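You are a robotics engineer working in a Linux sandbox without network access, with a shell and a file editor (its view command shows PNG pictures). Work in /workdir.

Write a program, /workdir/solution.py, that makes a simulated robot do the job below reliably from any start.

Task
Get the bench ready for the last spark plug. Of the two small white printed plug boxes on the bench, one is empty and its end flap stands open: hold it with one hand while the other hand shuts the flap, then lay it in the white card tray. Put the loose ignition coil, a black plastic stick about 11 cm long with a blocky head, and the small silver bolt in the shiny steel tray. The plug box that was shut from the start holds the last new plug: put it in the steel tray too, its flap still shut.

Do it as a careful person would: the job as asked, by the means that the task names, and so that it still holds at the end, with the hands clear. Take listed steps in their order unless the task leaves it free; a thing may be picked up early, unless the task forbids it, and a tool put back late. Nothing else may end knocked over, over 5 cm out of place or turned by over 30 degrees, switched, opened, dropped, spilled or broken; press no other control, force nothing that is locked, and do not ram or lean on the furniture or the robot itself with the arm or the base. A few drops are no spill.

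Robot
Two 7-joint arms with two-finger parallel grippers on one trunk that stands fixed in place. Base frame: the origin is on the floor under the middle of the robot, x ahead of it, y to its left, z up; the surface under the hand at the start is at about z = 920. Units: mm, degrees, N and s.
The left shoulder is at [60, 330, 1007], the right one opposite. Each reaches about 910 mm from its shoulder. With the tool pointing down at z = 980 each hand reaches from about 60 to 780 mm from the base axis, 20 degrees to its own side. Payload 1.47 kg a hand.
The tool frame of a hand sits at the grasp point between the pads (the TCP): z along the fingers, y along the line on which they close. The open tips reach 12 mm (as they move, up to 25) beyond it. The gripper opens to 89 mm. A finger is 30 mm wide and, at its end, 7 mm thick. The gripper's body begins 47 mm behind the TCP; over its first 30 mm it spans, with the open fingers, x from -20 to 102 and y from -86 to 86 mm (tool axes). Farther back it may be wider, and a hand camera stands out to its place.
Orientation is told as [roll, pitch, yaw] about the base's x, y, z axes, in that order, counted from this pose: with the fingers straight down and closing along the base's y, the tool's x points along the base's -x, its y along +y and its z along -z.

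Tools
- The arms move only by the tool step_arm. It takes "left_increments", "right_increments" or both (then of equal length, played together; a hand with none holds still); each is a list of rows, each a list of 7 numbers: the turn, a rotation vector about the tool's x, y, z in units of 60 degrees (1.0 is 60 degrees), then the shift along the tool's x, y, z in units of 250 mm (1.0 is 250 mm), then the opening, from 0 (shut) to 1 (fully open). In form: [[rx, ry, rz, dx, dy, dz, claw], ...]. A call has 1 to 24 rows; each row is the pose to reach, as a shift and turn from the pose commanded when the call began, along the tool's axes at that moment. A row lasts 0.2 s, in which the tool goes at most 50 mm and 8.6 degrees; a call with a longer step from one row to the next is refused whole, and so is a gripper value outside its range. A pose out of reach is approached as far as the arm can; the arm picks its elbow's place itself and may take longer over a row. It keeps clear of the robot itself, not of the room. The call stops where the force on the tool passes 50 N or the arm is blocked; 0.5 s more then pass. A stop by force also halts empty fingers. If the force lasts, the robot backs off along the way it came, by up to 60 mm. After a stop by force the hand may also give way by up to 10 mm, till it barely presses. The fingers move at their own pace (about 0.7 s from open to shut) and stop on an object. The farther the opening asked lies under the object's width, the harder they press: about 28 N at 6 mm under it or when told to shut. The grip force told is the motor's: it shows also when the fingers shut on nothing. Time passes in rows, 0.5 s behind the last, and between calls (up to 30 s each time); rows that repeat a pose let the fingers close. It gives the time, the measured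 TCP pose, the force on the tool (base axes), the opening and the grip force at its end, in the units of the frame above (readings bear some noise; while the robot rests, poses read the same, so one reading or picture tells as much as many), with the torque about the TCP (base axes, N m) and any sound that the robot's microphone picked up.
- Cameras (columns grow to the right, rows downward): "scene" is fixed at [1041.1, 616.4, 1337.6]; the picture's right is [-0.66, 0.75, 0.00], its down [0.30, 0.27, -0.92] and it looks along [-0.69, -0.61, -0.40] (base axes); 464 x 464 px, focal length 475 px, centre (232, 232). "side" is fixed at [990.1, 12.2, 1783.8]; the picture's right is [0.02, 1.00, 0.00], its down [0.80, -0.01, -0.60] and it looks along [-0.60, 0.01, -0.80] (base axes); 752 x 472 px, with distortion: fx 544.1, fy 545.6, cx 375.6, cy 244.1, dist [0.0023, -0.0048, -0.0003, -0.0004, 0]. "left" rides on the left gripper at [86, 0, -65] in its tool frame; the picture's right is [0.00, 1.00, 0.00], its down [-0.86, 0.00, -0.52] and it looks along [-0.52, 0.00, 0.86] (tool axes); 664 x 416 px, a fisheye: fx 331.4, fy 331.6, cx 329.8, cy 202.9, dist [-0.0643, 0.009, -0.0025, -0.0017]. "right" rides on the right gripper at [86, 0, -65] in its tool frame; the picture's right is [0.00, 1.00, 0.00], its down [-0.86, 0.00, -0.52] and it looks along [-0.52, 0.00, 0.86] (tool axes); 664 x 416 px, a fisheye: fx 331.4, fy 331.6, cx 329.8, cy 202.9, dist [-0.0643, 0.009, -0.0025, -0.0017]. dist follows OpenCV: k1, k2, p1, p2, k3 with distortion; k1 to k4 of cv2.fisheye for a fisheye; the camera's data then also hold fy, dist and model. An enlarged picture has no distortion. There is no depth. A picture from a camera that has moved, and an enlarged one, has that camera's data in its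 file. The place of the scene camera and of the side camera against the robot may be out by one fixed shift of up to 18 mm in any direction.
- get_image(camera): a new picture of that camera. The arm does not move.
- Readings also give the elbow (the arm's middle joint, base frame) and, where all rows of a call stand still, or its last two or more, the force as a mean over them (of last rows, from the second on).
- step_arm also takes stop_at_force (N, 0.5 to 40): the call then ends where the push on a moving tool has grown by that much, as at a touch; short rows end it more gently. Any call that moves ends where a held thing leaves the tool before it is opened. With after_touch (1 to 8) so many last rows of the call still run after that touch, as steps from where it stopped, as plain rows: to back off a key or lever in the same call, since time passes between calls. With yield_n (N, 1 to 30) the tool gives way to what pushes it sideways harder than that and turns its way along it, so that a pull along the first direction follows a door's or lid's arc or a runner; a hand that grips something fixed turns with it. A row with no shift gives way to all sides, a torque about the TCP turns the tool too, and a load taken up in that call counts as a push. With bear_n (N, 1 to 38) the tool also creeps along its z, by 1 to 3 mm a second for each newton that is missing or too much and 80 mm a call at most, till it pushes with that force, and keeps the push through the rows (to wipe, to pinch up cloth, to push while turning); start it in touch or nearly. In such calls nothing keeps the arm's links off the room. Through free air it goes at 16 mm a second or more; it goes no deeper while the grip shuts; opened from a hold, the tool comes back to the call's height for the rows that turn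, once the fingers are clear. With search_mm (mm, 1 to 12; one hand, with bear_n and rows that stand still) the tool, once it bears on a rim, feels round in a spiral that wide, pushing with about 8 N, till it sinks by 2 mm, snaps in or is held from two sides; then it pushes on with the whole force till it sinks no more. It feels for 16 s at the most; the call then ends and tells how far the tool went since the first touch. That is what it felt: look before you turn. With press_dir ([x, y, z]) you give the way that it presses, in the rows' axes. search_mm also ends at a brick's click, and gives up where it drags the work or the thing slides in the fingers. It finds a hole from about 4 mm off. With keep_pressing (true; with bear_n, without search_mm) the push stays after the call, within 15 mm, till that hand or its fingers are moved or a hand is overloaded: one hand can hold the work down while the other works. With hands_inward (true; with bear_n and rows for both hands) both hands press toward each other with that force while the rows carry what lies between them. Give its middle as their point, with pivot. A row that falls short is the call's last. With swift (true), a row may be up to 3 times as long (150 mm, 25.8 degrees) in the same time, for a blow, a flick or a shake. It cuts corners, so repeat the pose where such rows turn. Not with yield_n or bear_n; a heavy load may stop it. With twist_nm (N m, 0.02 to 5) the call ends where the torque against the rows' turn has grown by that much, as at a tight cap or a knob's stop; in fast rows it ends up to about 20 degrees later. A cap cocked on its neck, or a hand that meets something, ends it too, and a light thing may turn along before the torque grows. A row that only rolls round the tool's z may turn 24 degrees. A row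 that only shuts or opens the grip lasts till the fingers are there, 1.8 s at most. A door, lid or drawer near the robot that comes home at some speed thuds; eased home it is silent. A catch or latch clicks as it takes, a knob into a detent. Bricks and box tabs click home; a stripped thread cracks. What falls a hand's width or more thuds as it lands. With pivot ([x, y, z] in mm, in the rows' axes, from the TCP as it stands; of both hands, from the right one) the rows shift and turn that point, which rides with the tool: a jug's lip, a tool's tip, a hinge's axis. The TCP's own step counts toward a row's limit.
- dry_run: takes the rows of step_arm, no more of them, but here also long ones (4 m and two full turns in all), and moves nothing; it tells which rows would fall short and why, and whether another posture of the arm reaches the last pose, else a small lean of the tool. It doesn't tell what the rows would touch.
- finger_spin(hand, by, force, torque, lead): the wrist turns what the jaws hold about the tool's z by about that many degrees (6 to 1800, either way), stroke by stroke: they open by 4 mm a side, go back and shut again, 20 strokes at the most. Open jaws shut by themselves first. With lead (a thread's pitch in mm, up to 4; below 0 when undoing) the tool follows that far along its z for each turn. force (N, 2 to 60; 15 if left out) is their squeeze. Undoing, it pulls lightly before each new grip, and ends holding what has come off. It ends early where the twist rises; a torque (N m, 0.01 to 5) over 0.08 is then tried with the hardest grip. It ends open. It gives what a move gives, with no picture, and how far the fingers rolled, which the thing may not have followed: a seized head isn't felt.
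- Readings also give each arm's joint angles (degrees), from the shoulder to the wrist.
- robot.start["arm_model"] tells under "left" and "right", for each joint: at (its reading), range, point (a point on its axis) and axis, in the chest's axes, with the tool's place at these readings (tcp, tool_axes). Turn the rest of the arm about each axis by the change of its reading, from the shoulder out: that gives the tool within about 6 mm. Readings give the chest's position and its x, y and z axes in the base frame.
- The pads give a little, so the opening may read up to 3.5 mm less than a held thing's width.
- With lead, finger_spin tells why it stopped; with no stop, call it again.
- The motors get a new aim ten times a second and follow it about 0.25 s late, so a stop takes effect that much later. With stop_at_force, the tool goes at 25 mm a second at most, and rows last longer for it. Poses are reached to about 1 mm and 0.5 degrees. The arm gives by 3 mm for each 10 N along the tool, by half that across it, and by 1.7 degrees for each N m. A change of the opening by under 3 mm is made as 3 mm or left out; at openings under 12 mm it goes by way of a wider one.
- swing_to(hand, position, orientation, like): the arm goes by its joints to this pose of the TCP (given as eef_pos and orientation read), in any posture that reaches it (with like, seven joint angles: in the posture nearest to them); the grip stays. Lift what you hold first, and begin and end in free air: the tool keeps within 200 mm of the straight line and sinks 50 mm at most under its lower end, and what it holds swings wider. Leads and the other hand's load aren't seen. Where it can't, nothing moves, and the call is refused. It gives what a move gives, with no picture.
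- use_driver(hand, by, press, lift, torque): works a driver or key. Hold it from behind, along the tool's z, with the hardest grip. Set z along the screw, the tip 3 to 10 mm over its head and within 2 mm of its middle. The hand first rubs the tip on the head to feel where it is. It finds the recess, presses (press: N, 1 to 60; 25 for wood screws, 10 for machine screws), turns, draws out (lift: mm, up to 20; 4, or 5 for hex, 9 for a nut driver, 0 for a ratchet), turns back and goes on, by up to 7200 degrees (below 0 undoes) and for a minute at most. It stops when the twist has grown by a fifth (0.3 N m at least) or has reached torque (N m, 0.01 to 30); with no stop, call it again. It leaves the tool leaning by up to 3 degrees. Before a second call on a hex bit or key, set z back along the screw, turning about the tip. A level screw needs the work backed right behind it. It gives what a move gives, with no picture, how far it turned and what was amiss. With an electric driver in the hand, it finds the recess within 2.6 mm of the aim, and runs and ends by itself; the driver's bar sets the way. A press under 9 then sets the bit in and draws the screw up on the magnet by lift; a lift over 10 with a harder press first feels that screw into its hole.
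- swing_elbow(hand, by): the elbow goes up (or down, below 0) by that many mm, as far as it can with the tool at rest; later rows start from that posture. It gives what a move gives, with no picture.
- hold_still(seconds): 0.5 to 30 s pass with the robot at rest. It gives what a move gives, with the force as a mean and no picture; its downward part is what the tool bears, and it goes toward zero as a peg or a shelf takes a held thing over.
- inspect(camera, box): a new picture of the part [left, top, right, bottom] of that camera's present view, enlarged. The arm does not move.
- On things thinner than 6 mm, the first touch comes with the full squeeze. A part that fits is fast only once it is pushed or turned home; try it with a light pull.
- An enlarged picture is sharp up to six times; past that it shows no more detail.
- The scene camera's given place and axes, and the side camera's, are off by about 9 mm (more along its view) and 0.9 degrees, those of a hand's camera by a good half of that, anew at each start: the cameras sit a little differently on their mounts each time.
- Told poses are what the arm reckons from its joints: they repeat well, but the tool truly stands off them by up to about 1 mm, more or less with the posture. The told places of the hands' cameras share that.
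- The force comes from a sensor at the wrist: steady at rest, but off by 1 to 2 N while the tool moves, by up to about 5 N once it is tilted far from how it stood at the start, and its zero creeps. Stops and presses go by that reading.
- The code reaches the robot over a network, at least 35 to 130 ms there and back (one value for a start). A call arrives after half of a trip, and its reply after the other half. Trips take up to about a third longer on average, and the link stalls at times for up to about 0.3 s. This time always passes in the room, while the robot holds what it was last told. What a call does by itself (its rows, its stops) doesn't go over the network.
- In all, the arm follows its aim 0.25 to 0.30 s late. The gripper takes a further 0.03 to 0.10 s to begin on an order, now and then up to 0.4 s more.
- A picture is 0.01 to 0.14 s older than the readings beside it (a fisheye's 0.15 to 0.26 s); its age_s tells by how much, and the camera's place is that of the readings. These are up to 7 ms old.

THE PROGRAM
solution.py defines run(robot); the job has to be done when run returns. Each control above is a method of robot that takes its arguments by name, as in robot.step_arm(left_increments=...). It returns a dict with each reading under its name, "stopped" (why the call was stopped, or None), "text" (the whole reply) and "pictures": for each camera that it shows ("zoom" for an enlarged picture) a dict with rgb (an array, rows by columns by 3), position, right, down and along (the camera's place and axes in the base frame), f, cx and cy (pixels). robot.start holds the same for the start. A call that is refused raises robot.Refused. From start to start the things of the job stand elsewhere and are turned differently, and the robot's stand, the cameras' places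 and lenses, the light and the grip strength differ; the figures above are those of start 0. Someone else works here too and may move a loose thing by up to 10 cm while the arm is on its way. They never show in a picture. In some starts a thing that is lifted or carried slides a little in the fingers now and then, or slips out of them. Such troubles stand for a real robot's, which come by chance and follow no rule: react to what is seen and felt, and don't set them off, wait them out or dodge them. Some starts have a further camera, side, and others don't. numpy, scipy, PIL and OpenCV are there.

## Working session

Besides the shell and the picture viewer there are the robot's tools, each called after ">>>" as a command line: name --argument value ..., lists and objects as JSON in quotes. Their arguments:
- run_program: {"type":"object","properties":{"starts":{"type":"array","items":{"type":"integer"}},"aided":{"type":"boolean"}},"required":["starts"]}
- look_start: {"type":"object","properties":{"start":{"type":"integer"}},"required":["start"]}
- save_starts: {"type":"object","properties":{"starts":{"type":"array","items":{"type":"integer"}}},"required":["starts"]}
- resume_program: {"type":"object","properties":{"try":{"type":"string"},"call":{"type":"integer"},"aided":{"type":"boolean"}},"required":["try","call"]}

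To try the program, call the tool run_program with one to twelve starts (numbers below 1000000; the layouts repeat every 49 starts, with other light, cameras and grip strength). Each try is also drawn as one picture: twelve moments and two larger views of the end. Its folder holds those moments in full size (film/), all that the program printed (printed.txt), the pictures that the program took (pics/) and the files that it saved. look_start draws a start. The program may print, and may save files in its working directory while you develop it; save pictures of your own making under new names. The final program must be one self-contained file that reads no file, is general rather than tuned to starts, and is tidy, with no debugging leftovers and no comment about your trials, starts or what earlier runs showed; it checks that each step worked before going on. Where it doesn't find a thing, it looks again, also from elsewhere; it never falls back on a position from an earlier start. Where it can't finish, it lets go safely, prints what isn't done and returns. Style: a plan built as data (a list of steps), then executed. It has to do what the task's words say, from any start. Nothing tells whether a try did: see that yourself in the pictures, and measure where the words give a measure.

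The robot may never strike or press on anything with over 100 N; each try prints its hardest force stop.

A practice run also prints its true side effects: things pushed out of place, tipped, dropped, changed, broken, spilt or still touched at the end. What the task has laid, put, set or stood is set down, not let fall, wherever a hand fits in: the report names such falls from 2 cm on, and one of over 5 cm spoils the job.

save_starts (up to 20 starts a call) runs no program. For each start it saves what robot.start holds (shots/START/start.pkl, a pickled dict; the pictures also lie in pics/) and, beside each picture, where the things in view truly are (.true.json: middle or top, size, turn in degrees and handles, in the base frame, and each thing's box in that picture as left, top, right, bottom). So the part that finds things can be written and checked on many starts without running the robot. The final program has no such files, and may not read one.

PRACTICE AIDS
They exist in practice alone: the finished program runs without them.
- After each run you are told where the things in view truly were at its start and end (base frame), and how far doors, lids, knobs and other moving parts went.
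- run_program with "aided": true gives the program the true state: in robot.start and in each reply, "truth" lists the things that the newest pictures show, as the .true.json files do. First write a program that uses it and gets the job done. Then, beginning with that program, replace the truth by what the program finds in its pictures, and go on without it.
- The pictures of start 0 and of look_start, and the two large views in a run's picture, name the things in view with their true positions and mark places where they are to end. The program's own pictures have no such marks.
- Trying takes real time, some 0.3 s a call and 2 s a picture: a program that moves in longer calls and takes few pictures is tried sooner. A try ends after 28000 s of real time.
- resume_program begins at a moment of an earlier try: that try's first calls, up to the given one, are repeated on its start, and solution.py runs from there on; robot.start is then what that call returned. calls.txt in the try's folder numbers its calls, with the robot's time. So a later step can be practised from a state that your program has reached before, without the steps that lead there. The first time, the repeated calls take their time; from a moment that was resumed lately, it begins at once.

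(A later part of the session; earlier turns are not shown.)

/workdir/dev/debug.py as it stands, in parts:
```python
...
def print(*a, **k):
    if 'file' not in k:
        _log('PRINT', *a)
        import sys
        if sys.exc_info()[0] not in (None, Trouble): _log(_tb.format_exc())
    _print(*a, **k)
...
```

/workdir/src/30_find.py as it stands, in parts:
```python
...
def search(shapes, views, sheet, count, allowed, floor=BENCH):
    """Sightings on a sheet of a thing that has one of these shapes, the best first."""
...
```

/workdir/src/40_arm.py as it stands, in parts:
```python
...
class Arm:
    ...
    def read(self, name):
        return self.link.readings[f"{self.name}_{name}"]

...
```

```bash
cd /workdir && dev/L 021_start130 | head -150
```

```text
[  0   0] ===== look over the bench
[ 32  49.8] mount [ 2.2  1.4 -2.7] [-0.5 -0.  -0. ] 3.4s
[ 32  49.8] mount [3.  2.9 6.4] [-0.3 -0.1 -0.3] 3.4s
[ 32  49.8] identify steel tray M0.68* e0.71 m0.00 in1.00 ar0.14 seen1.00 (560.1,270.5,920.0 h75) true [560, 271, 932] y75.0 t0 [[0.68, 0.48]] 2.1s
[ 32  49.8] identify card tray M0.63* e0.66 m0.00 in1.00 ar0.10 seen0.88 (341.5,-55.2,920.0 h7) true [341, -55, 935] y-173.0 t0 [[0.63, -0.04, -0.19]] 2.1s
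[ 32  49.8] flap 0.09 [(130, [746, -418, 945]), (0, [700, -251, 945])]
[ 32  49.8] flap 0.74 [(130, [746, -418, 945]), (0, [700, -251, 945])]
[ 32  49.8] identify empty box M0.76* e0.65 m0.65 in0.94 ar0.05 seen0.97 (796.7,-417.2,932.5 h-179) true [797, -417, 932] y-179.0 t0 [[0.76, 0.74, 0.32, 0.05, -0]] 6.7s
[ 32  49.8] flap 0.09 [(130, [746, -418, 945]), (0, [700, -251, 945])]
[ 32  49.8] identify full box M0.74* e0.65 m0.60 in0.96 ar0.12 seen1.00 (700.2,-200.6,932.5 h-90) true [700, -200, 932] y-90.0 t0 [[0.74, 0.32, 0.05, -0, -0.16]] 6.9s
[ 32  49.8] identify coil M0.68* e0.71 m0.49 in0.80 ar0.08 seen1.00 (748.4,287,932.0 h100) true [757, 289, 932] y-82.0 t89 [[0.68, 0.49, 0.18, 0.18, 0.14]] 4.8s
[ 32  49.8] identify bolt M0.58* e0.61 m0.00 in0.97 ar0.01 seen1.00 (355.8,103.4,924.5 h34) true [355, 103, 925] y-90.0 t81 [[0.58, 0.19, 0.12, -0.02, -0.09]] 2.4s
[ 32  49.8] ===== shut the flap of the empty box
[ 32  49.8] grasp empty box right along -28 flip 180 lean 20 roll 0 skew 0 open 41 crowd 0.0 onward inf 0.5s
[ 35  84.2] spot empty box M0.88* e0.75 m0.67 in0.97 ar0.08 seen1.00 (797.3,-417.6,932.5 h-179) true [797, -417, 932] y-179.0 t0 [[0.88, 0.3, 0.1]]  0.7s
[ 35  84.2] grasp empty box right along 20 flip 180 lean 10 roll 0 skew 0 open 41 crowd 23.3 onward inf 1.5s
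[ 38  88.9] spot empty box M0.78* e0.76 m0.66 in0.86 ar0.17 seen1.00 (797.6,-417.9,932.5 h-179) true [797, -417, 932] y-179.0 t0 [[0.78, 0.42, -0.12]]  0.7s
[ 42  96] ASIDE empty box
[ 42  96] set_down empty box tool (627.1,-369,949.1 h-0 pitch10 roll0) thing (650,-369,932.5 h180)
[ 51 114.6] spot empty box M0.80* e0.72 m0.59 in0.97 ar0.14 seen1.00 (650.9,-369.3,932.5 h180) true [650, -369, 932] y-180.0 t0 [[0.8, 0.26, -0.01]]  0.7s
[ 51 114.6] ===== shut the flap of the empty box
[ 51 114.6] grasp empty box right along -8 flip 180 lean 0 roll 0 skew 0 open 41 crowd 25.5 onward 1.3 1.4s
[ 54 119.3] spot empty box M0.89* e0.74 m0.98 in0.85 ar0.06 seen1.00 (650.7,-369.5,932.5 h180) true [650, -369, 932] y-180.0 t0 [[0.89, 0.42, -0]]  0.7s
[ 54 119.3] grasp empty box right along -20 flip 180 lean 0 roll 0 skew 0 open 41 crowd 1.3 onward 1.2 0.2s
[ 57 122.9] spot empty box M0.86* e0.79 m0.99 in0.72 ar0.09 seen1.00 (650.7,-369.5,932.5 h180) true [650, -369, 932] y-180.0 t0 [[0.86, 0.4, 0.36]]  0.6s
[ 66 140.3] held empty box nominal 0.83 (469.7,4.9,1023.5 h90 pitch15 roll-0) fit 0.89 M0.69* e0.79 m0.40 in0.63 ar0.04 seen0.35 (469.7,3.3,1023.5 h90 pitch14 roll-0) TAKEN true [470, 5, 1024] y90.0 t15
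[ 73 156.1] mouth 0.00 [(-0, [470, 48, 1048]), (-0, [470, 49, 1048])]
[ 73 156.1] ===== lay the empty box in the card tray
[ 76 161.4] spot card tray M0.60* e0.67 m0.00 in1.00 ar0.23 seen0.65 (339.7,-55.8,920.0 h7) true [341, -55, 935] y-173.0 t0 [[0.43]]  0.3s
[ 76 161.4] set_down empty box tool (358.3,-53.6,949.7 h7 pitch-1 roll-0) thing (339.7,-55.8,936.0 h-173)
[ 84 175.7] spot card tray M0.51* e0.70 m0.00 in0.98 ar0.59 seen1.00 (339.7,-55.5,920.0 h7) true [341, -55, 935] y-173.0 t0 [[0.51, 0.12]] ['empty box'] 0.3s
[ 84 175.7] spot empty box M0.46* e0.44 m0.53 in0.79 ar0.01 seen1.00 (340.1,-55.1,936.0 h-173) true [338, -56, 936] y-173.0 t0 [[-0.18, -0.39, -0.57]]  0.6s
[ 84 175.7] ===== put the coil in the steel tray
[ 84 175.7] grasp coil left along 3 flip 180 lean 0 roll -8 skew 0 open 37 crowd 0.0 onward 0.8 0.3s
[ 89 184.6] spot coil M0.86* e0.73 m0.72 in0.93 ar0.02 seen1.00 (747.5,289.2,932.0 h100) true [757, 289, 932] y-82.0 t89 [[0.86, -0.13]]  0.5s
[ 89 184.6] grasp coil left along 3 flip 180 lean 0 roll -8 skew 0 open 37 crowd 0.0 onward 0.8 0.2s
[ 92 187.8] spot coil M0.86* e0.71 m0.78 in0.94 ar0.04 seen1.00 (746.8,290,932.0 h99) true [757, 289, 932] y-82.0 t89 [[0.86, 0.2, -0.11]]  0.7s
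[ 99 198.6] spot steel tray M0.64* e0.87 m0.00 in0.69 ar0.37 seen0.36 (559.4,270.7,920.0 h75) true [560, 271, 932] y75.0 t0 [[0.25]]  0.3s
[ 99 198.6] set_down coil tool (535.3,267.7,952.8 h-105) thing (534.6,264.8,935.5 h75)
[107 212.5] spot steel tray M0.78* e0.82 m0.00 in1.00 ar0.19 seen1.00 (559.8,270.6,920.0 h75) true [560, 271, 932] y75.0 t0 [[0.78, 0.16]] ['coil'] 0.3s
[107 212.5] spot coil M0.61* e0.63 m0.06 in0.95 ar0.02 seen1.00 (534.9,264.4,935.5 h75) true [545, 259, 936] y-105.0 t89 [[]]  0.3s
[107 212.5] ===== put the bolt in the steel tray
[107 212.5] grasp bolt left along -4 flip 0 lean 0 roll 0 skew 0 open 28 crowd 0.0 onward 1.2 0.4s
[110 219.1] spot bolt M0.66* e0.68 m0.00 in0.98 ar0.02 seen1.00 (355.3,102.5,924.5 h33) true [355, 103, 925] y-90.0 t81 [[0.65]]  0.4s
[110 219.1] grasp bolt left along -4 flip 0 lean 0 roll 0 skew 0 open 28 crowd 0.0 onward 1.2 0.3s
[113 222.4] spot bolt M0.77* e0.82 m0.00 in1.00 ar0.04 seen1.00 (354.5,102,924.5 h35) true [355, 103, 925] y-90.0 t81 [[0.76, 0.15, -0.69]]  0.5s
[120 233.2] spot steel tray M0.80* e0.82 m0.00 in1.00 ar0.12 seen0.59 (560.3,270.1,920.0 h75) true [560, 271, 932] y75.0 t0 [[0.8, -0.03]] ['coil'] 0.3s
[120 233.2] set_down bolt tool (574.5,218,950.4 h-15) thing (578.4,217,928.0 h-15)
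[127 244.6] spot steel tray M0.81* e0.82 m0.00 in1.00 ar0.03 seen1.00 (560.2,269.9,920.0 h75) true [560, 271, 932] y75.0 t0 [[0.81, 0.05, 0.03]] ['coil', 'bolt'] 0.3s
[127 244.6] spot bolt M0.15  e0.31 m0.00 in1.00 ar0.14 seen1.00 (578.3,216.5,928.0 h-15) true [579, 217, 929] y-138.0 t81 [[-0.31]]  0.4s
[127 244.6] ===== put the full box in the steel tray
[127 244.6] grasp full box left along -10 flip 0 lean 30 roll 16 skew 0 open 41 crowd 0.0 onward 1.0 1.1s
[130 250] spot full box M0.70* e0.57 m0.58 in0.99 ar0.02 seen1.00 (699.3,-200.3,932.5 h-90) true [700, -200, 932] y-90.0 t0 [[0.7, -0.06, -0.18]]  0.6s
[130 250] grasp full box left along 0 flip 0 lean 30 roll 16 skew 0 open 41 crowd 0.0 onward 1.0 0.8s
[133 254.4] spot full box M0.74* e0.65 m0.54 in0.96 ar0.05 seen1.00 (699.1,-200.3,932.5 h-90) true [700, -200, 932] y-90.0 t0 [[0.74, -0.06, -0.22]]  0.6s
[137 261.7] PRINT Trying to put the full box in the steel tray: the fingers hold something wider than the full box.
[137 261.7] ===== put the full box in the steel tray
[141 265.8] spot full box M0.70* e0.57 m0.57 in0.99 ar0.02 seen1.00 (698.1,-200.4,932.5 h-90) true [698, -200, 932] y-90.0 t0 [[0.7, -0.07, -0.09]]  0.6s
[141 265.8] grasp full box left along 0 flip 0 lean 30 roll 16 skew 0 open 41 crowd 0.0 onward 1.0 0.8s
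[143 268.7] spot full box M0.69* e0.56 m0.57 in0.99 ar0.02 seen1.00 (698.1,-200.2,932.5 h-91) true [698, -200, 932] y-90.0 t0 [[0.69, -0.08, -0.18]]  0.6s
[143 268.7] grasp full box left along 0 flip 0 lean 30 roll 16 skew 0 open 41 crowd 0.0 onward 1.0 0.8s
[146 272.7] spot full box M0.74* e0.64 m0.54 in0.95 ar0.05 seen1.00 (698.1,-200.2,932.5 h-90) true [698, -200, 932] y-90.0 t0 [[0.67, -0.06, -0.21]]  0.6s
[150 279.8] PRINT Trying to put the full box in the steel tray: the fingers hold something wider than the full box.
[150 279.8] ===== put the full box in the steel tray
[154 283.9] spot full box M0.71* e0.58 m0.58 in0.99 ar0.02 seen1.00 (697.1,-200.7,932.5 h-91) true [698, -200, 932] y-91.0 t0 [[0.71, -0.06, -0.09]]  0.6s
[154 283.9] grasp full box left along 0 flip 0 lean 30 roll 16 skew 0 open 41 crowd 0.0 onward 1.0 0.8s
[156 286.8] spot full box M0.71* e0.57 m0.58 in0.99 ar0.02 seen1.00 (697.1,-200.7,932.5 h-91) true [698, -200, 932] y-91.0 t0 [[0.71, -0.06, -0.13]]  0.6s
[156 286.8] grasp full box left along 0 flip 0 lean 30 roll 16 skew 0 open 41 crowd 0.0 onward 1.0 0.8s
[159 290.9] spot full box M0.74* e0.65 m0.53 in0.95 ar0.05 seen1.00 (697.1,-200.5,932.5 h-91) true [698, -200, 932] y-91.0 t0 [[0.74, -0.08, -0.24]]  0.6s
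[163 298.7] PRINT Trying to put the full box in the steel tray: the fingers hold something wider than the full box.
[163 298.7] ===== put the full box in the steel tray
[167 302.9] spot full box M0.70* e0.57 m0.57 in0.99 ar0.02 seen1.00 (695.6,-200.7,932.5 h-92) true [696, -200, 932] y-92.0 t0 [[0.7, -0.04, -0.09]]  0.5s
[167 302.9] grasp full box left along 0 flip 0 lean 30 roll 16 skew 0 open 41 crowd 0.0 onward 1.0 0.8s
[169 305.7] spot full box M0.70* e0.57 m0.57 in0.99 ar0.02 seen1.00 (695.6,-200.7,932.5 h-92) true [696, -200, 932] y-92.0 t0 [[0.7, -0.05, -0.06]]  0.6s
[169 305.7] grasp full box left along 0 flip 0 lean 30 roll 16 skew 0 open 41 crowd 0.0 onward 1.0 0.8s
[169 305.7] DRAW full box left [20.  0.  0.] (695.6,-200.7,932.5 h-92)
[175 322.5] TEXT left hand out of reach, approached as far as the arm can: row 2 (row 2: the arm is stretched; short by 2.0 mm and 0.0 degrees)
[179 328] spot full box M0.86* e0.73 m0.63 in0.98 ar0.03 seen1.00 (698.7,-201.7,932.5 h-92) true [699, -201, 932] y-92.0 t0 [[0.86, -0.11, -0.16]]  0.6s
[179 328] PRINT Trying to put the full box in the steel tray: the full box had first to be drawn clear of what lies by it.
[179 328] ===== put the full box in the steel tray
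[179 328] grasp full box left along 0 flip 0 lean 30 roll 16 skew 0 open 41 crowd 0.0 onward 1.0 0.8s
[182 333.7] spot full box M0.71* e0.58 m0.58 in0.99 ar0.02 seen1.00 (698.5,-200.9,932.5 h-92) true [699, -201, 932] y-92.0 t0 [[0.71, -0.04, -0.1]]  0.6s
[182 333.7] grasp full box left along 0 flip 0 lean 30 roll 16 skew 0 open 41 crowd 0.0 onward 1.0 0.8s
[185 338.4] spot full box M0.76* e0.66 m0.56 in0.95 ar0.05 seen1.00 (698.5,-200.9,932.5 h-92) true [699, -201, 932] y-92.0 t0 [[0.76, -0.08, -0.23]]  0.6s
[189 346.4] PRINT Trying to put the full box in the steel tray: the fingers hold something wider than the full box.
[189 346.4] ===== put the full box in the steel tray
[193 352.3] spot full box M0.71* e0.58 m0.59 in0.99 ar0.03 seen1.00 (697,-201.7,932.5 h-94) true [697, -201, 932] y-94.0 t0 [[0.71, -0.08, -0.09]]  0.5s
[193 352.3] grasp full box left along 0 flip 0 lean 30 roll 16 skew 0 open 41 crowd 0.0 onward 1.0 0.8s
[195 355.1] spot full box M0.71* e0.58 m0.59 in0.99 ar0.03 seen1.00 (697,-201.7,932.5 h-94) true [697, -201, 932] y-94.0 t0 [[0.71, -0.07, -0.1]]  0.6s
[195 355.1] grasp full box left along 0 flip 0 lean 30 roll 16 skew 0 open 41 crowd 0.0 onward 1.0 0.8s
[198 359.2] spot full box M0.74* e0.65 m0.57 in0.94 ar0.04 seen1.00 (696.6,-201.6,932.5 h-94) true [697, -201, 932] y-94.0 t0 [[0.74, -0.08, -0.19]]  0.6s
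[202 366.2] PRINT Trying to put the full box in the steel tray: the fingers hold something wider than the full box.
[202 366.2] ===== put the full box in the steel tray
[206 370.3] spot full box M0.71* e0.57 m0.59 in0.99 ar0.02 seen1.00 (695,-202.1,932.5 h-94) true [695, -202, 932] y-94.0 t0 [[0.71, -0.08, -0.09]]  0.5s
[206 370.3] grasp full box left along 0 flip 0 lean 30 roll 16 skew 0 open 41 crowd 0.0 onward 1.0 0.8s
[208 373.2] spot full box M0.71* e0.58 m0.59 in0.99 ar0.02 seen1.00 (695,-201.9,932.5 h-94) true [695, -202, 932] y-94.0 t0 [[0.71, -0.07, -0.09]]  0.6s
[208 373.2] grasp full box left along 0 flip 0 lean 30 roll 16 skew 0 open 41 crowd 0.0 onward 1.0 0.9s
[211 377.2] spot full box M0.74* e0.65 m0.57 in0.93 ar0.05 seen1.00 (694.6,-201.7,932.5 h-94) true [695, -202, 932] y-94.0 t0 [[0.74, -0.14, -0.21]]  0.6s
[215 384.5] PRINT Trying to put the full box in the steel tray: the fingers hold something wider than the full box.
[215 384.5] ===== put the full box in the steel tray
[219 388.6] spot full box M0.72* e0.58 m0.60 in0.99 ar0.02 seen1.00 (694.1,-202.1,932.5 h-94) true [694, -202, 932] y-94.0 t0 [[0.72, -0.09, -0.24]]  0.5s
[219 388.6] grasp full box left along 0 flip 0 lean 30 roll 16 skew 0 open 41 crowd 0.0 onward 1.0 0.8s
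[221 391.4] spot full box M0.72* e0.58 m0.60 in0.99 ar0.02 seen1.00 (694.1,-202.1,932.5 h-94) true [694, -202, 932] y-94.0 t0 [[0.72, -0.07, -0.1]]  0.6s
[221 391.4] grasp full box left along 0 flip 0 lean 30 roll 16 skew 0 open 41 crowd 0.0 onward 1.0 0.8s
[221 391.4] DRAW full box left [20.  0.  0.] (694.1,-202.1,932.5 h-94)
[227 407.8] TEXT left hand out of reach, approached as far as the arm can: row 2 (row 2: the arm is stretched; short by 2.0 mm and 0.0 degrees)
[231 411.9] spot full box M0.86* e0.72 m0.65 in0.98 ar0.03 seen1.00 (696.8,-202.4,932.5 h-95) true [697, -202, 932] y-94.0 t0 [[0.86, 0.03, -0.13]]  0.5s
[231 411.9] PRINT Trying to put the full box in the steel tray: the full box had first to be drawn clear of what lies by it.
[231 411.9] ===== put the full box in the steel tray
[231 411.9] grasp full box right along 0 flip 180 lean 0 roll 0 skew 0 open 41 crowd 0.0 onward inf 0.7s
[235 419.9] spot full box M0.88* e0.76 m0.76 in0.94 ar0.10 seen1.00 (697.5,-201.6,932.5 h-95) true [697, -202, 932] y-94.0 t0 [[0.88, 0.05, -0.13]]  0.6s
[235 419.9] grasp full box right along 0 flip 180 lean 0 roll 0 skew 0 open 41 crowd 0.0 onward inf 0.8s
[238 423.8] spot full box M0.85* e0.86 m0.97 in0.59 ar0.11 seen1.00 (697.9,-201.9,932.5 h-95) true [697, -202, 932] y-94.0 t0 [[0.85, 0.07, -0.13]]  0.6s
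[242 431.7] ASIDE full box
[242 431.7] set_down full box tool (545,-47.6,946.9 h-30) thing (545,-47.6,932.5 h150)
[251 451.5] spot full box M0.81* e0.75 m0.90 in0.87 ar0.25 seen1.00 (544.9,-47.6,932.5 h150) true [545, -48, 932] y150.0 t0 [[0.82, 0.05, -0.09]]  0.5s
[251 451.5] ===== put the full box in the steel tray
[251 451.5] grasp full box left along 0 flip 180 lean 0 roll 0 skew -20 open 54 crowd 8.8 onward 0.8 2.1s
[255 460] spot full box M0.82* e0.77 m0.91 in0.87 ar0.31 seen1.00 (544.8,-47.5,932.5 h150) true [545, -48, 932] y150.0 t0 [[0.82, 0.11, -0.11]]  0.6s
[255 460] grasp full box left along -10 flip 180 lean 0 roll 0 skew 20 open 54 crowd 13.6 onward 0.8 3.3s
[259 468.2] spot full box M0.70* e0.74 m0.96 in0.51 ar0.09 seen1.00 (545.2,-48.3,932.5 h150) true [545, -48, 932] y150.0 t0 [[0.7, -0.07, -0.11]]  0.6s
[266 481.8] spot steel tray M0.80* e0.85 m0.00 in1.00 ar0.24 seen0.57 (560.9,270.9,920.0 h75) true [560, 271, 932] y75.0 t0 [[]] ['coil', 'bolt'] 0.2s
[266 481.8] set_down full box tool (587.7,289.6,950.4 h75) thing (585.1,279.9,936.0 h-105)
[274 496.2] spot steel tray M0.80* e0.83 m0.00 in1.00 ar0.13 seen1.00 (560.7,271,920.0 h75) true [560, 271, 932] y75.0 t0 [[0.8]] ['coil', 'bolt', 'full box'] 0.2s
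[274 496.2] spot full box M0.50* e0.38 m0.76 in0.91 ar0.05 seen1.00 (584.8,280,936.0 h-106) true [585, 280, 936] y-105.0 t0 [[]]  0.2s
[274 496.2] ===== look into the trays once more
[277 498.9] spot steel tray M0.75* e0.83 m0.00 in1.00 ar0.38 seen1.00 (560.9,270.6,920.0 h75) true [560, 271, 932] y75.0 t0 [[0.75]] ['coil', 'bolt', 'full box'] 0.2s
[277 498.9] spot coil M0.52  e0.48 m0.17 in1.00 ar0.01 seen1.00 (536,264.4,935.5 h75) true [545, 259, 936] y-105.0 t89 [[]]  0.2s
[277 498.9] spot bolt M0.25  e0.39 m0.00 in0.96 ar0.10 seen1.00 (579,217.1,928.0 h-15) true [579, 217, 929] y-138.0 t81 [[]]  0.3s
[277 498.9] spot full box M0.48* e0.39 m0.47 in0.97 ar0.04 seen1.00 (585,279.7,936.0 h-106) true [585, 280, 936] y-105.0 t0 [[]]  0.3s
[281 506.3] spot card tray M0.56* e0.67 m0.00 in1.00 ar0.38 seen1.00 (341.2,-54.7,920.0 h6) true [341, -55, 935] y-173.0 t0 [[0.56, -0.05]] ['empty box'] 0.3s
[281 506.3] spot empty box M0.24  e0.34 m-0.09 in0.86 ar0.02 seen1.00 (341.6,-54.2,936.0 h-173) true [338, -56, 936] y-173.0 t0 [[-0.33]]  0.4s
[281 506.3] ===== take the hands clear
[282 509.8] PRINT The bench is ready.
```

```bash
cd /workdir && dev/L 021_start130 133 138 a; echo; dev/L 021_start139 | grep -n -B3 -A6 "wider"; echo; grep -h "grasp .*roll" runs/0{17,18,19,20,21}_*/log.txt | awk '{for(i=1;i<=NF;i++) if($i=="roll") print $(i+1)}' | sort -n | uniq -c
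```

```text
[133 254.4] spot full box M0.74* e0.65 m0.54 in0.96 ar0.05 seen1.00 (699.1,-200.3,932.5 h-90) true [700, -200, 932] y-90.0 t0 [[0.74, -0.06, -0.22]]  0.6s
[134 258.4]    step_ l 13 [692.1, -186.1, 956.4] q [34, 59, 4, 42, 15, 51, -66] gap 40.9 0.1 F [-0.1, 0.1, -0.5]  
[135 259.8]    step_ l 3 [692.3, -185.7, 956.4] q [34, 58, 5, 43, 16, 50, -66] gap 28.7 3.8 F [-0.2, -0.4, 0.1]  
[136 260.7]    step_ l 1 [692.2, -185.6, 957.3] q [34, 58, 5, 43, 16, 50, -66] gap 28.1 17.2 F [-0.6, -0.3, 1.9]  
[137 261.7]    step_ l 1 [692.1, -186.6, 955.4] q [34, 59, 4, 42, 16, 50, -66] gap 40.9 0.1 F [-0.1, -0.1, -0.5]  
[137 261.7] PRINT Trying to put the full box in the steel tray: the fingers hold something wider than the full box.
[137 261.7] ===== put the full box in the steel tray
[138 263.6]    step_ l 6 [659.3, -117.2, 1070.5] q [31, 35, 3, 63, 19, 54, -69] gap 40.9 0.1 F [-0.3, 0, -0.2]  

33-[ 80 162.9] spot coil M0.74* e0.68 m0.74 in0.80 ar0.03 seen1.00 (722.7,419.7,932.0 h77) true [733, 419, 932] y-105.0 t89 [[0.74, -0.09]]  0.6s
34-[ 80 162.9] grasp coil left along 3 flip 0 lean 20 roll 0 skew 0 open 37 crowd 2.5 onward 0.7 0.4s
35-[ 84 168] spot coil M0.64* e0.70 m0.00 in0.98 ar0.09 seen1.00 (722.8,417.9,932.0 h76) true [733, 419, 932] y-105.0 t89 [[0.64, -0.08]]  0.6s
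36:[ 88 176.4] PRINT Trying to put the coil in the steel tray: the fingers hold something wider than the coil.
37-[ 88 176.4] ===== put the coil in the steel tray
38-[ 92 180.6] spot coil M0.78* e0.70 m0.74 in0.85 ar0.04 seen1.00 (722.2,419.7,932.0 h76) true [732, 418, 932] y-105.0 t89 [[0.78, -0.14]]  0.5s
39-[ 92 180.6] grasp coil left along 3 flip 0 lean 10 roll 0 skew 0 open 37 crowd 0.0 onward 0.6 0.2s
40-[ 94 182.7] spot coil M0.78* e0.69 m0.73 in0.86 ar0.04 seen1.00 (722.2,419.7,932.0 h76) true [732, 418, 932] y-105.0 t89 [[0.78, -0.14]]  0.5s
41-[ 94 182.7] grasp coil left along 3 flip 0 lean 10 roll 0 skew 0 open 37 crowd 0.0 onward 0.6 0.2s
42-[ 97 186] spot coil M0.63* e0.67 m0.00 in1.00 ar0.07 seen1.00 (722.2,417.8,932.0 h76) true [732, 418, 932] y-105.0 t89 [[0.63, -0.02]]  0.6s

     14 -24
     20 -16
     60 -8
    284 0
     43 8
     26 16
     30 24
```

```bash
cd /workdir && cat dev/debug.py
```

```text
# ================================================================ DEV ONLY
import time as _time, pickle as _pickle, traceback as _tb
np.set_printoptions(precision=1, suppress=True, linewidth=200)
_LOG = open('log.txt', 'w'); _DATA = []; _S = {'truth': {}, 'clock': 0, 'job': None, 'n': 0}
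def _log(*a): print(f"[{_S['n']:3d} {_S['clock']:5.1f}]", *a, file=_LOG, flush=True)
_TN = {'empty box': 'number 1 plug box', 'full box': 'number 3 plug box', 'coil': 'ignition coil', 'bolt': 'coil bolt', 'card tray': 'white card tray', 'steel tray': 'steel parts tray'}
def _p(p): return 'None' if p is None else f"({p[0,3]:.1f},{p[1,3]:.1f},{p[2,3]:.1f} h{heading(p[:3,0]):.0f} pitch{np.degrees(np.arcsin(p[2,0])):.0f} roll{np.degrees(np.arcsin(p[2,1])):.0f})"
def _t(name):
    t = _S['truth'].get(_TN[name]); return '' if t is None else f"true {t['centre']} y{t['yaw']} t{t['tilt']}"
def _s(g): return f"M{g.merit:.2f}{'*' if g.sure else ' '} e{g.edges:.2f} m{g.marks:.2f} in{g.inner:.2f} ar{g.around:.2f} seen{g.seen:.2f} {_p(g.pose)}"
_call = Link.call
def _dcall(self, control, **k):
    try: r = _call(self, control, **k)
    except Trouble as e: _S['n'] += 1; _log('REFUSED', control, e); raise
    _S['clock'] = r.get('clock', _S['clock']); _S['n'] += 1
    for t in r.get('truth') or []:
        _S['truth'][t['name'] if 'flap' not in t['name'] else 'flap' + str(t['pivot'])] = t
    if control in ('step_arm', 'swing_to'):
        h = k.get('hand') or ('left' if 'left_increments' in k else 'right')
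        if 'short' in r['text']: _log('TEXT', [l for l in r['text'].split('\n') if 'short' in l][0][:300])
        _log('  ', control[:5], h[0], len(k.get(h + '_increments', [])), r[h + '_eef_pos'], 'q', np.round(r[h + '_joint angles']).astype(int).tolist(), 'gap', r[h + '_finger_gap'], r[h + '_grasp_force'], 'F', r[h + '_contact_force'], 'STOP ' + str(r['stopped'])[11:70] if r['stopped'] else '', r.get('heard') or '')
    return r
Link.call = _dcall
_view = Arm.view
def _dview(self):
    v = _view(self); d = dict(self.link.readings['pictures'][self.name]); d['rgb'] = cv2.imencode('.png', d['rgb'])[1]
    j = _S['job']
    d.update(hand=self.name, n=_S['n'], tool=self.pose, gap=v.gap, truth=dict(_S['truth']), err=self.mount_error, load=self.load and self.load.name, held=self.held, tag=_S.get('step'),
             known={n: (t.pose, t.shapes.index(t.shape) if t.shape in t.shapes else 0, t.shape is OPEN_BOX) for n, t in j.bench.things.items()} if j else {})
    _DATA.append(d); return v
Arm.view = _dview
def _wrap(cls, name, after=None, before=None):
    f = getattr(cls, name) if cls else globals()[name]
    def g(*a, **k):
        if before: before(*a, **k)
        t = _time.process_time(); r = f(*a, **k)
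        if after: after(r, _time.process_time() - t, *a, **k)
        return r
    setattr(cls, name, g) if cls else globals().__setitem__(name, g)
def _held(r, dt, j, arm, view):
    t = _S['truth'].get(_TN[arm.load.name]); p = arm.pose @ _sp['held']
    g = fit(arm.load.shape, [view], p, (14, 8, 15), HELD_FREEDOMS, on_wood=False)
    _log('held', arm.load.name, f'nominal {judge(arm.load.shape, [view], p, False).match:.2f}', _p(p), f'fit {g.match:.2f}', _s(g), 'TAKEN' if _sp['held'] is not arm.held else '', _t(arm.load.name))
_sp = {'s': []}
_wrap(Job, 'measure_hold', _held, lambda j, arm, *a: _sp.update(held=arm.held))
_wrap(None, 'search', lambda r, dt, *a, **k: _sp['s'].append([round(float(g.merit), 2) for g in r]))
_wrap(None, 'judge', lambda r, dt, *a, **k: _sp.setdefault('j', []).append(r))
def _noted(b, t, shape, pose):
    g = [g for g in _sp.get('j', []) if g.pose is pose]; _sp.update(g=_s(g[-1]) if g else _p(pose))
_wrap(Bench, 'note', before=_noted)
def _clear(*a): _sp.update(s=[], j=[], g='NOT SEEN')
_wrap(Bench, 'identify', lambda r, dt, j, t, v: _log('identify', t.name, _sp['g'], _t(t.name), _sp['s'], f'{dt:.1f}s'), _clear)
_wrap(Bench, 'spot', lambda r, dt, j, t, v: _log('spot', t.name, _sp['g'], _t(t.name), _sp['s'], [c.name for c in t.contents] or '', f'{dt:.1f}s'), _clear)
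_wrap(Bench, 'spot_in_trays', lambda r, dt, j, t, v: _log('INTRAY', t.name, _sp['g'], _t(t.name), _sp['s'], f'{dt:.1f}s'), _clear)
_wrap(None, 'mouth_evidence', lambda r, dt, *a: _log(f'mouth {r:.2f}', [(t['now'], t['pivot']) for k, t in _S['truth'].items() if 'flap' in k][-2:]))
_wrap(None, 'best_grasp', lambda g, dt, arms, t, room, on: _log('grasp', t.name, g.arm.name, 'along', g.along, 'flip', g.flip, 'lean', g.lean, 'roll', g.roll, 'skew', g.skew, 'open', g.opening, f'crowd {g.crowding(room):.1f} onward {on(g.arm, g.held()):.1f} {dt:.1f}s'))
_wrap(Job, 'set_down', before=lambda j, arm, pose, *a: _log('set_down', arm.load.name, 'tool', _p(pose), 'thing', _p(pose @ arm.held)))
_wrap(Job, 'put_aside', before=lambda j, arm, *a: _log('ASIDE', arm.load.name))
_wrap(None, 'flap_evidence', lambda r, dt, *a: _log(f'flap {r:.2f}', [(t['now'], t['pivot']) for k, t in _S['truth'].items() if 'flap' in k][-2:]))
_wrap(None, 'calibrate', lambda r, dt, *a: _log('mount', r[:3, 3], rotvec(r[:3, :3]), f'{dt:.1f}s'))
_wrap(Job, 'draw_clear', before=lambda j, arm, t, s: _log('DRAW', t.name, arm.name, s, _p(t.pose)))
def _before_step(step, job): _S['job'] = job; _S['step'] = step.words; _log('=====', step.words)
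_wrap(Step, 'attempt', before=_before_step)
_print = print
def print(*a, **k):
    if 'file' not in k:
        _log('PRINT', *a)
        import sys
        if sys.exc_info()[0] not in (None, Trouble): _log(_tb.format_exc())
    _print(*a, **k)
_run = run
def run(robot):
    try: _run(robot)
    except Exception: _log(_tb.format_exc()); raise
    finally: _pickle.dump(_DATA, open('views.pkl', 'wb'))
```

```bash
cd /workdir && cat > dev/rolled.py <<'E'
import glob,re,sys
for f in sorted(glob.glob('runs/0*_start*/log.txt')):
    if f[5:8] < '010': continue
    g=None; L=open(f).read().split('\n')
    for i,l in enumerate(L):
        m=re.search(r'grasp (.*?) (left|right) along (\S+) flip (\S+) lean (\S+) roll (\S+) skew (\S+) open (\S+) crowd (\S+)',l)
        if m: g=m.groups(); continue
        m=re.search(r'step_ \w 1 .* gap (\S+) (\S+) F',l)
        if m and g and float(m.group(2))>8:
            if abs(int(g[5]))>=16 or 'wider' in L[i+2]: print(f[5:17],g[0],g[1],'lean',g[4],'roll',g[5],'skew',g[6],'crowd',g[8],'gap',m.group(1),m.group(2),'WIDER' if 'wider' in L[i+2] else '')
            g=None
E
python3 dev/rolled.py; dev/L 021_start139 84 90 a
```

```text
014_start11/ coil left lean 0 roll -16 skew 20 crowd 7.0 gap 20.9 22.1 
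014_start11/ full box left lean 30 roll 16 skew 0 crowd 0.0 gap 25.6 13.6 
014_start22/ coil left lean -10 roll -16 skew 0 crowd 0.0 gap 20.8 26.2 
014_start46/ coil left lean 20 roll -24 skew 20 crowd 35.9 gap 20.0 26.1 
014_start46/ full box right lean 30 roll 16 skew -20 crowd 0.0 gap 24.8 16.5 
015_start22/ coil left lean 0 roll -16 skew 0 crowd 0.0 gap 20.8 24.1 
016_start109 coil left lean 0 roll -16 skew 0 crowd 0.0 gap 20.9 27.5 
017_start116 coil left lean 30 roll 24 skew 0 crowd 19.8 gap 19.6 16.5 
017_start116 coil left lean 30 roll 24 skew 0 crowd 10.2 gap 21.2 26.9 
017_start116 bolt left lean 0 roll 16 skew 0 crowd 0.0 gap 0.0 22.2 
017_start117 coil left lean 0 roll -16 skew 0 crowd 0.0 gap 20.7 27.7 
017_start119 bolt right lean 0 roll 0 skew 40 crowd 23.2 gap 29.2 23.5 WIDER
017_start122 bolt right lean 30 roll -16 skew -40 crowd 31.2 gap 0.0 20.7 
017_start122 full box left lean 20 roll -16 skew 0 crowd 10.3 gap 29.6 25.8 
018_start14/ empty box right lean 0 roll 24 skew 0 crowd 48.2 gap 0.0 21.3 
018_start14/ coil left lean -10 roll 24 skew 0 crowd 0.0 gap 21.3 16.5 
018_start14/ coil left lean 20 roll 24 skew 0 crowd 0.0 gap 20.8 16.6 
018_start14/ full box left lean 0 roll 24 skew 0 crowd 39.1 gap 0.0 22.4 
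018_start14/ coil left lean -10 roll -24 skew 0 crowd 29.2 gap 0.0 22.8 
018_start2/l coil left lean -10 roll 24 skew 0 crowd 37.3 gap 0.0 21.1 
018_start2/l full box left lean 0 roll 24 skew 0 crowd 50.1 gap 0.0 22.4 
018_start2/l full box left lean -10 roll 16 skew 0 crowd 1.5 gap 27.6 23.5 WIDER
018_start2/l full box left lean 0 roll 24 skew 0 crowd 0.0 gap 29.7 25.1 WIDER
018_start2/l full box left lean 0 roll 24 skew 0 crowd 0.0 gap 29.0 25.7 WIDER
018_start2/l full box left lean 0 roll 24 skew 0 crowd 0.0 gap 0.0 22.6 
018_start6/l coil left lean 0 roll 24 skew 0 crowd 39.5 gap 0.0 20.7 
018_start7/l coil left lean 20 roll -24 skew 0 crowd 1.3 gap 20.9 22.1 
019_start123 coil left lean -10 roll -24 skew 0 crowd 0.0 gap 20.4 16.5 
019_start38/ coil left lean 0 roll -16 skew 0 crowd 0.0 gap 20.7 16.5 
021_start130 full box left lean 30 roll 16 skew 0 crowd 0.0 gap 28.1 17.2 WIDER
021_start130 full box left lean 30 roll 16 skew 0 crowd 0.0 gap 28.4 17.7 WIDER
021_start130 full box left lean 30 roll 16 skew 0 crowd 0.0 gap 28.1 17.6 WIDER
021_start130 full box left lean 30 roll 16 skew 0 crowd 0.0 gap 0.0 14.4 
021_start130 full box left lean 30 roll 16 skew 0 crowd 0.0 gap 27.7 16.7 WIDER
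021_start130 full box left lean 30 roll 16 skew 0 crowd 0.0 gap 28.1 17.7 WIDER
021_start130 full box left lean 30 roll 16 skew 0 crowd 0.0 gap 28.4 18.9 WIDER
021_start130 full box left lean 30 roll 16 skew 0 crowd 0.0 gap 0.0 17.3 
021_start131 coil left lean 0 roll -16 skew 0 crowd 0.0 gap 20.7 16.5 
021_start134 empty box right lean 10 roll -16 skew 0 crowd 0.0 gap 26.9 16.0 
021_start134 coil left lean 0 roll -16 skew 0 crowd 0.0 gap 20.8 19.4 
021_start134 full box left lean 30 roll 16 skew 0 crowd 0.0 gap 27.3 21.4 
021_start136 coil left lean 0 roll -16 skew 0 crowd 0.0 gap 20.8 22.3 
021_start138 coil left lean 0 roll -16 skew 0 crowd 0.1 gap 20.7 16.7 
021_start139 coil left lean 20 roll 0 skew 0 crowd 2.5 gap 30.4 26.7 WIDER
021_start139 full box left lean 30 roll 16 skew 0 crowd 0.0 gap 26.5 22.6 
[ 84 168] spot coil M0.64* e0.70 m0.00 in0.98 ar0.09 seen1.00 (722.8,417.9,932.0 h76) true [733, 419, 932] y-105.0 t89 [[0.64, -0.08]]  0.6s
[ 85 171.7]    step_ l 12 [722.1, 414.7, 949.4] q [1, 37, -3, 71, -19, 68, 81] gap 36.8 0.0 F [0.2, 0.5, 0.1]  
[ 86 173.8]    step_ l 3 [721.3, 414.1, 950.8] q [1, 36, -3, 72, -19, 68, 82] gap 30.4 27.3 F [0.4, 0.5, -0.3]  
[ 87 174.6]    step_ l 1 [721.3, 414, 950.8] q [1, 36, -3, 72, -19, 68, 82] gap 30.4 26.7 F [0.3, 0.6, -0.1]  
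[ 88 176.4]    step_ l 1 [721.2, 414, 950.6] q [1, 36, -3, 72, -19, 68, 82] gap 36.8 0.1 F [0.2, 0.8, 0]  
[ 88 176.4] PRINT Trying to put the coil in the steel tray: the fingers hold something wider than the coil.
[ 88 176.4] ===== put the coil in the steel tray
[ 89 178.3]    step_ l 6 [710.5, 371.6, 1070.3] q [5, 36, -3, 54, -18, 87, 80] gap 36.8 0.1 F [0.2, 0.9, 0.4]  
[ 90 179.5]    step_ l 1 [710.5, 371.6, 1070.2] q [5, 36, -3, 54, -18, 87, 80] gap 88.8 0.0 F [0.3, 1, 0.3]  
```

```bash
cd /workdir && dev/L 021_start113 | grep -n -A22 "put the full box" | head -70; echo ------; dev/L 021_start133 | sed -n '/put the coil/,$p' | head -70
```

```text
42:[109 224.3] ===== put the full box in the steel tray
43-[109 224.3] grasp full box right along 0 flip 0 lean 0 roll 0 skew 0 open 41 crowd 0.0 onward 1.2 0.3s
44-[113 233] spot full box M0.86* e0.69 m0.93 in0.91 ar0.04 seen1.00 (700.1,-199.8,932.5 h-90) true [700, -200, 932] y-90.0 t0 [[0.86, 0.05, -0.43]]  0.6s
45-[113 233] grasp full box right along 0 flip 0 lean 0 roll 0 skew 0 open 41 crowd 0.0 onward 1.2 0.2s
46-[116 237.4] spot full box M0.92* e0.81 m0.98 in0.78 ar0.05 seen1.00 (699.5,-200.4,932.5 h-90) true [700, -200, 932] y-90.0 t0 [[0.92, 0.09, -0.11]]  0.6s
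47-[124 253.4] spot steel tray M0.78* e0.82 m0.00 in1.00 ar0.24 seen0.55 (485.8,123,920.0 h69) true [485, 123, 932] y69.0 t0 [[0.77]] ['coil', 'bolt'] 0.3s
48-[124 253.4] set_down full box tool (510.8,129.4,950.4 h69) thing (510.8,129.4,936.0 h69)
49:[126 259.2] PRINT Trying to put the full box in the steel tray: the full box met something on its way down.
50:[126 259.2] ===== put the full box in the steel tray
51-[126 259.2] ASIDE full box
52-[126 259.2] set_down full box tool (568.3,23.8,946.9 h60) thing (568.3,23.8,932.5 h60)
53-[135 275.8] spot full box M0.89* e0.76 m0.92 in0.83 ar0.04 seen1.00 (570.6,26.2,932.5 h60) true [570, 26, 932] y60.0 t0 [[0.89, 0.12, -0.01]]  0.5s
54-[135 275.8] grasp full box left along 20 flip 0 lean 0 roll 0 skew 0 open 41 crowd 0.0 onward 0.8 1.1s
55-[139 283.8] spot full box M0.93* e0.78 m0.96 in0.83 ar0.04 seen1.00 (570.2,25.2,932.5 h60) true [570, 26, 932] y60.0 t0 [[0.93, 0.04, -0]]  0.5s
56-[139 283.8] grasp full box left along 20 flip 0 lean 0 roll 0 skew 0 open 41 crowd 0.0 onward 0.8 0.9s
57-[142 288.2] spot full box M0.87* e0.83 m0.96 in0.65 ar0.07 seen1.00 (570.1,25,932.5 h60) true [570, 26, 932] y60.0 t0 [[0.87, -0.01, -0.03]]  0.5s
58:[146 295.8] PRINT Trying to put the full box in the steel tray: the full box is not between the fingers.
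59:[146 295.8] ===== put the full box in the steel tray
60-[150 299.7] spot full box M0.91* e0.76 m0.96 in0.83 ar0.04 seen1.00 (573.1,25.8,932.5 h60) true [573, 26, 932] y60.0 t0 [[0.9, 0.03, 0.01]]  0.5s
61-[150 299.7] grasp full box left along 0 flip 0 lean 0 roll 0 skew 0 open 41 crowd 0.0 onward 0.9 0.3s
62-[152 302.2] spot full box M0.91* e0.77 m0.96 in0.83 ar0.04 seen1.00 (573.1,25.8,932.5 h60) true [573, 26, 932] y60.0 t0 [[0.91, 0.03, 0.02]]  0.5s
63-[152 302.2] grasp full box left along 0 flip 0 lean 0 roll 0 skew 0 open 41 crowd 0.0 onward 0.9 0.3s
64-[155 306.1] spot full box M0.86* e0.82 m0.96 in0.64 ar0.06 seen1.00 (573,25.7,932.5 h60) true [573, 26, 932] y60.0 t0 [[0.86, 0.02, -0.09]]  0.5s
65-[162 317] spot steel tray M0.79* e0.84 m0.00 in1.00 ar0.24 seen0.54 (485.5,122.1,920.0 h69) true [485, 123, 932] y69.0 t0 [[0.79]] ['coil', 'bolt'] 0.3s
66-[162 317] set_down full box tool (510.5,128.6,950.4 h69) thing (510.5,128.6,936.0 h69)
67-[170 332.2] spot steel tray M0.78* e0.81 m0.00 in0.99 ar0.10 seen1.00 (485.6,121.9,920.0 h69) true [486, 123, 932] y69.0 t0 [[0.78]] ['coil', 'bolt', 'full box'] 0.3s
68-[170 332.2] spot full box M0.64* e0.53 m0.90 in0.85 ar0.10 seen1.00 (510.9,127.9,936.0 h69) true [511, 128, 936] y69.0 t0 [[]]  0.3s
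69-[170 332.2] ===== look into the trays once more
70-[173 335.1] spot steel tray M0.78* e0.80 m0.00 in1.00 ar0.07 seen1.00 (485.9,122,920.0 h69) true [486, 123, 932] y69.0 t0 [[0.78]] ['coil', 'bolt', 'full box'] 0.3s
71-[173 335.1] spot coil M0.66* e0.57 m0.37 in1.00 ar0.01 seen1.00 (461.1,119.6,935.5 h69) true [468, 114, 936] y-112.0 t89 [[]]  0.3s
72-[173 335.1] spot bolt M0.22  e0.42 m0.00 in0.79 ar0.09 seen1.00 (498.3,67.5,928.0 h-21) true [499, 68, 929] y-144.0 t81 [[]]  0.4s
73-[173 335.1] spot full box M0.47* e0.41 m0.57 in0.91 ar0.09 seen1.00 (511.2,128.1,936.0 h69) true [511, 128, 936] y69.0 t0 [[]]  0.3s
74-[177 343.1] spot card tray M0.55* e0.57 m0.00 in1.00 ar0.05 seen1.00 (415.5,-233.6,920.0 h24) true [415, -234, 935] y-155.0 t0 [[0.55, 0.06]] ['empty box'] 0.3s
75-[177 343.1] spot empty box M0.50* e0.36 m0.63 in0.95 ar0.01 seen1.00 (414.7,-233.9,936.0 h-156) true [413, -236, 936] y-155.0 t0 [[-0.45]]  0.4s
76-[177 343.1] ===== take the hands clear
77-[178 346.9] PRINT The bench is ready.
------
[ 66 144.2] ===== put the coil in the steel tray
[ 66 144.2] grasp coil left along 3 flip 180 lean 0 roll 0 skew 0 open 37 crowd 0.0 onward 0.6 0.3s
[ 71 153.8] spot coil M0.87* e0.70 m0.81 in0.97 ar0.03 seen1.00 (697.6,339.7,932.0 h99) true [707, 339, 932] y-82.0 t89 [[0.87, -0.08, -0.12]]  0.7s
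[ 71 153.8] grasp coil left along 3 flip 0 lean 0 roll 0 skew -40 open 69 crowd 0.0 onward 0.6 0.7s
[ 75 161.5] spot coil M0.66* e0.56 m0.86 in0.96 ar0.16 seen0.77 (706.4,337,932.0 h108) true [707, 339, 932] y-82.0 t89 [[0.66, 0.53]]  0.6s
[ 83 178.3] spot steel tray M0.78* e0.83 m0.00 in1.00 ar0.27 seen0.77 (423.8,330.9,920.0 h121) true [424, 331, 932] y-59.0 t0 [[0.78]]  0.3s
[ 83 178.3] set_down coil tool (399.9,326.9,950.5 h-59) thing (398.4,329.5,935.5 h-59)
[ 91 191.3] spot steel tray M0.79* e0.82 m0.00 in1.00 ar0.17 seen1.00 (423.1,331.3,920.0 h121) true [423, 331, 932] y-59.0 t0 [[0.79]] ['coil'] 0.3s
[ 91 191.3] spot coil M0.55  e0.49 m0.37 in0.97 ar0.01 seen1.00 (398,330.1,935.5 h-59) true [389, 326, 941] y-166.0 t85 [[]]  0.3s
[ 91 191.3] ===== put the bolt in the steel tray
[ 91 191.3] grasp bolt left along -4 flip 0 lean 0 roll 0 skew 0 open 28 crowd 0.0 onward 1.2 0.3s
[ 94 197] spot bolt M0.75* e0.77 m0.00 in1.00 ar0.02 seen1.00 (306.2,153.4,924.5 h33) true [305, 153, 925] y-90.0 t81 [[0.75, 0.1, -0.28]]  0.5s
[ 94 197] grasp bolt left along -4 flip 0 lean 0 roll 0 skew 0 open 28 crowd 0.0 onward 1.2 0.3s
[ 97 200.5] spot bolt M0.75* e0.80 m0.00 in0.99 ar0.04 seen1.00 (306,152,924.5 h32) true [305, 153, 925] y-90.0 t81 [[0.75, 0.32, -0.77]]  0.5s
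[104 211.5] spot steel tray M0.76* e0.81 m0.00 in1.00 ar0.23 seen0.60 (425,332.2,920.0 h121) true [423, 331, 932] y-59.0 t0 [[0.76, -0.02]] ['coil'] 0.3s
[104 211.5] set_down bolt tool (424.4,386.2,950.4 h31) thing (427.8,388.3,928.0 h31)
[111 222.7] spot steel tray M0.81* e0.82 m0.00 in1.00 ar0.05 seen0.94 (425.6,333.2,920.0 h121) true [423, 331, 932] y-59.0 t0 [[0.81, 0.1]] ['coil', 'bolt'] 0.4s
[111 222.7] spot bolt M0.53* e0.65 m0.00 in1.00 ar0.10 seen1.00 (429.1,389,928.0 h31) true [428, 388, 929] y-91.0 t81 [[-0.21, -0.51]]  0.5s
[111 222.7] ===== put the full box in the steel tray
[111 222.7] grasp full box left along 0 flip 0 lean 30 roll 0 skew 0 open 41 crowd 12.0 onward 0.9 1.7s
[114 229.4] spot full box M0.91* e0.82 m0.74 in0.98 ar0.22 seen1.00 (648.8,-150.1,932.5 h-90) true [650, -150, 932] y-90.0 t0 [[0.91, 0.09, -0.16]]  0.5s
[114 229.4] grasp full box left along 0 flip 0 lean 30 roll 0 skew 0 open 41 crowd 19.7 onward 0.9 2.7s
[117 236] spot full box M0.91* e0.89 m0.87 in0.87 ar0.34 seen1.00 (648.8,-151.7,932.5 h-90) true [650, -150, 932] y-90.0 t0 [[0.91, -0.06, -0.15]]  0.5s
[124 250.4] spot steel tray NOT SEEN true [423, 331, 932] y-59.0 t0 [[]] ['coil', 'bolt'] 0.3s
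[124 250.4] PRINT Trying to put the full box in the steel tray: the steel tray is not where it was.
[124 250.4] ===== put the full box in the steel tray
[124 250.4] ASIDE full box
[124 250.4] set_down full box tool (493,437.8,951.1 h-60 pitch30 roll0) thing (498.3,428.6,932.5 h-60)
[133 268.7] spot full box M0.90* e0.85 m0.81 in0.93 ar0.30 seen1.00 (497.4,428.3,932.5 h-60) true [498, 428, 932] y-60.0 t0 [[0.9, 0.13, 0.08]]  0.5s
[135 270.4] spot steel tray M0.75* e0.79 m0.00 in1.00 ar0.19 seen0.93 (424.5,333,920.0 h121) true [423, 331, 932] y-59.0 t0 [[0.75, 0.09]] ['coil', 'bolt'] 0.3s
[135 270.4] grasp full box left along -10 flip 0 lean 0 roll 0 skew 0 open 41 crowd 0.0 onward 0.6 0.5s
[138 274.1] spot full box M0.99* e0.85 m0.87 in0.91 ar0.06 seen1.00 (498.4,428.9,932.5 h-60) true [498, 428, 932] y-60.0 t0 [[0.99, 0.12, -0.14]]  0.5s
[138 274.1] grasp full box left along 0 flip 0 lean 0 roll 0 skew 0 open 41 crowd 0.0 onward 0.6 0.2s
[141 277.7] spot full box M0.95* e0.87 m0.83 in0.80 ar0.08 seen1.00 (498.7,427.8,932.5 h-60) true [498, 428, 932] y-60.0 t0 [[0.95, 0.17, -0.11]]  0.5s
[148 288.1] spot steel tray M0.79* e0.86 m0.00 in1.00 ar0.33 seen0.51 (424,330.6,920.0 h121) true [423, 331, 932] y-59.0 t0 [[0.79]] ['coil', 'bolt'] 0.3s
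[148 288.1] set_down full box tool (449.7,328.6,950.4 h-59) thing (449.7,328.6,936.0 h-59)
[157 303] spot steel tray M0.80* e0.83 m0.00 in0.99 ar0.11 seen1.00 (423.3,331,920.0 h121) true [423, 331, 932] y-59.0 t0 [[0.8]] ['coil', 'bolt', 'full box'] 0.3s
[157 303] spot full box M0.85* e0.73 m0.83 in0.89 ar0.09 seen1.00 (449.9,328.9,936.0 h-59) true [449, 329, 936] y-59.0 t0 [[]]  0.3s
[157 303] ===== look into the trays once more
[160 308.4] spot steel tray M0.81* e0.85 m0.00 in0.99 ar0.18 seen1.00 (424.5,331.6,920.0 h121) true [423, 331, 932] y-59.0 t0 [[0.81]] ['coil', 'bolt', 'full box'] 0.3s
[160 308.4] spot coil M0.70* e0.63 m0.36 in0.98 ar0.02 seen1.00 (399.4,330.3,935.5 h-59) true [389, 326, 941] y-166.0 t85 [[]]  0.3s
[160 308.4] spot bolt M0.30  e0.37 m0.00 in1.00 ar0.06 seen1.00 (427.8,387.4,928.0 h31) true [428, 388, 929] y-91.0 t81 [[-0.17, -0.32, -0.44]]  0.5s
[160 308.4] spot full box M0.77* e0.62 m0.85 in0.93 ar0.07 seen1.00 (451.2,329.4,936.0 h-59) true [449, 329, 936] y-59.0 t0 [[]]  0.3s
[164 316.2] spot card tray M0.75* e0.82 m0.00 in0.98 ar0.22 seen1.00 (317.3,-271.8,920.0 h101) true [318, -271, 935] y-79.0 t0 [[0.75]] ['empty box'] 0.3s
[164 316.2] spot empty box M0.71* e0.59 m0.83 in0.87 ar0.04 seen1.00 (317.3,-271.6,936.0 h101) true [317, -269, 936] y101.0 t0 [[-0.4, -0.42]]  0.5s
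[164 316.2] ===== take the hands clear
[165 319.6] PRINT The bench is ready.
```

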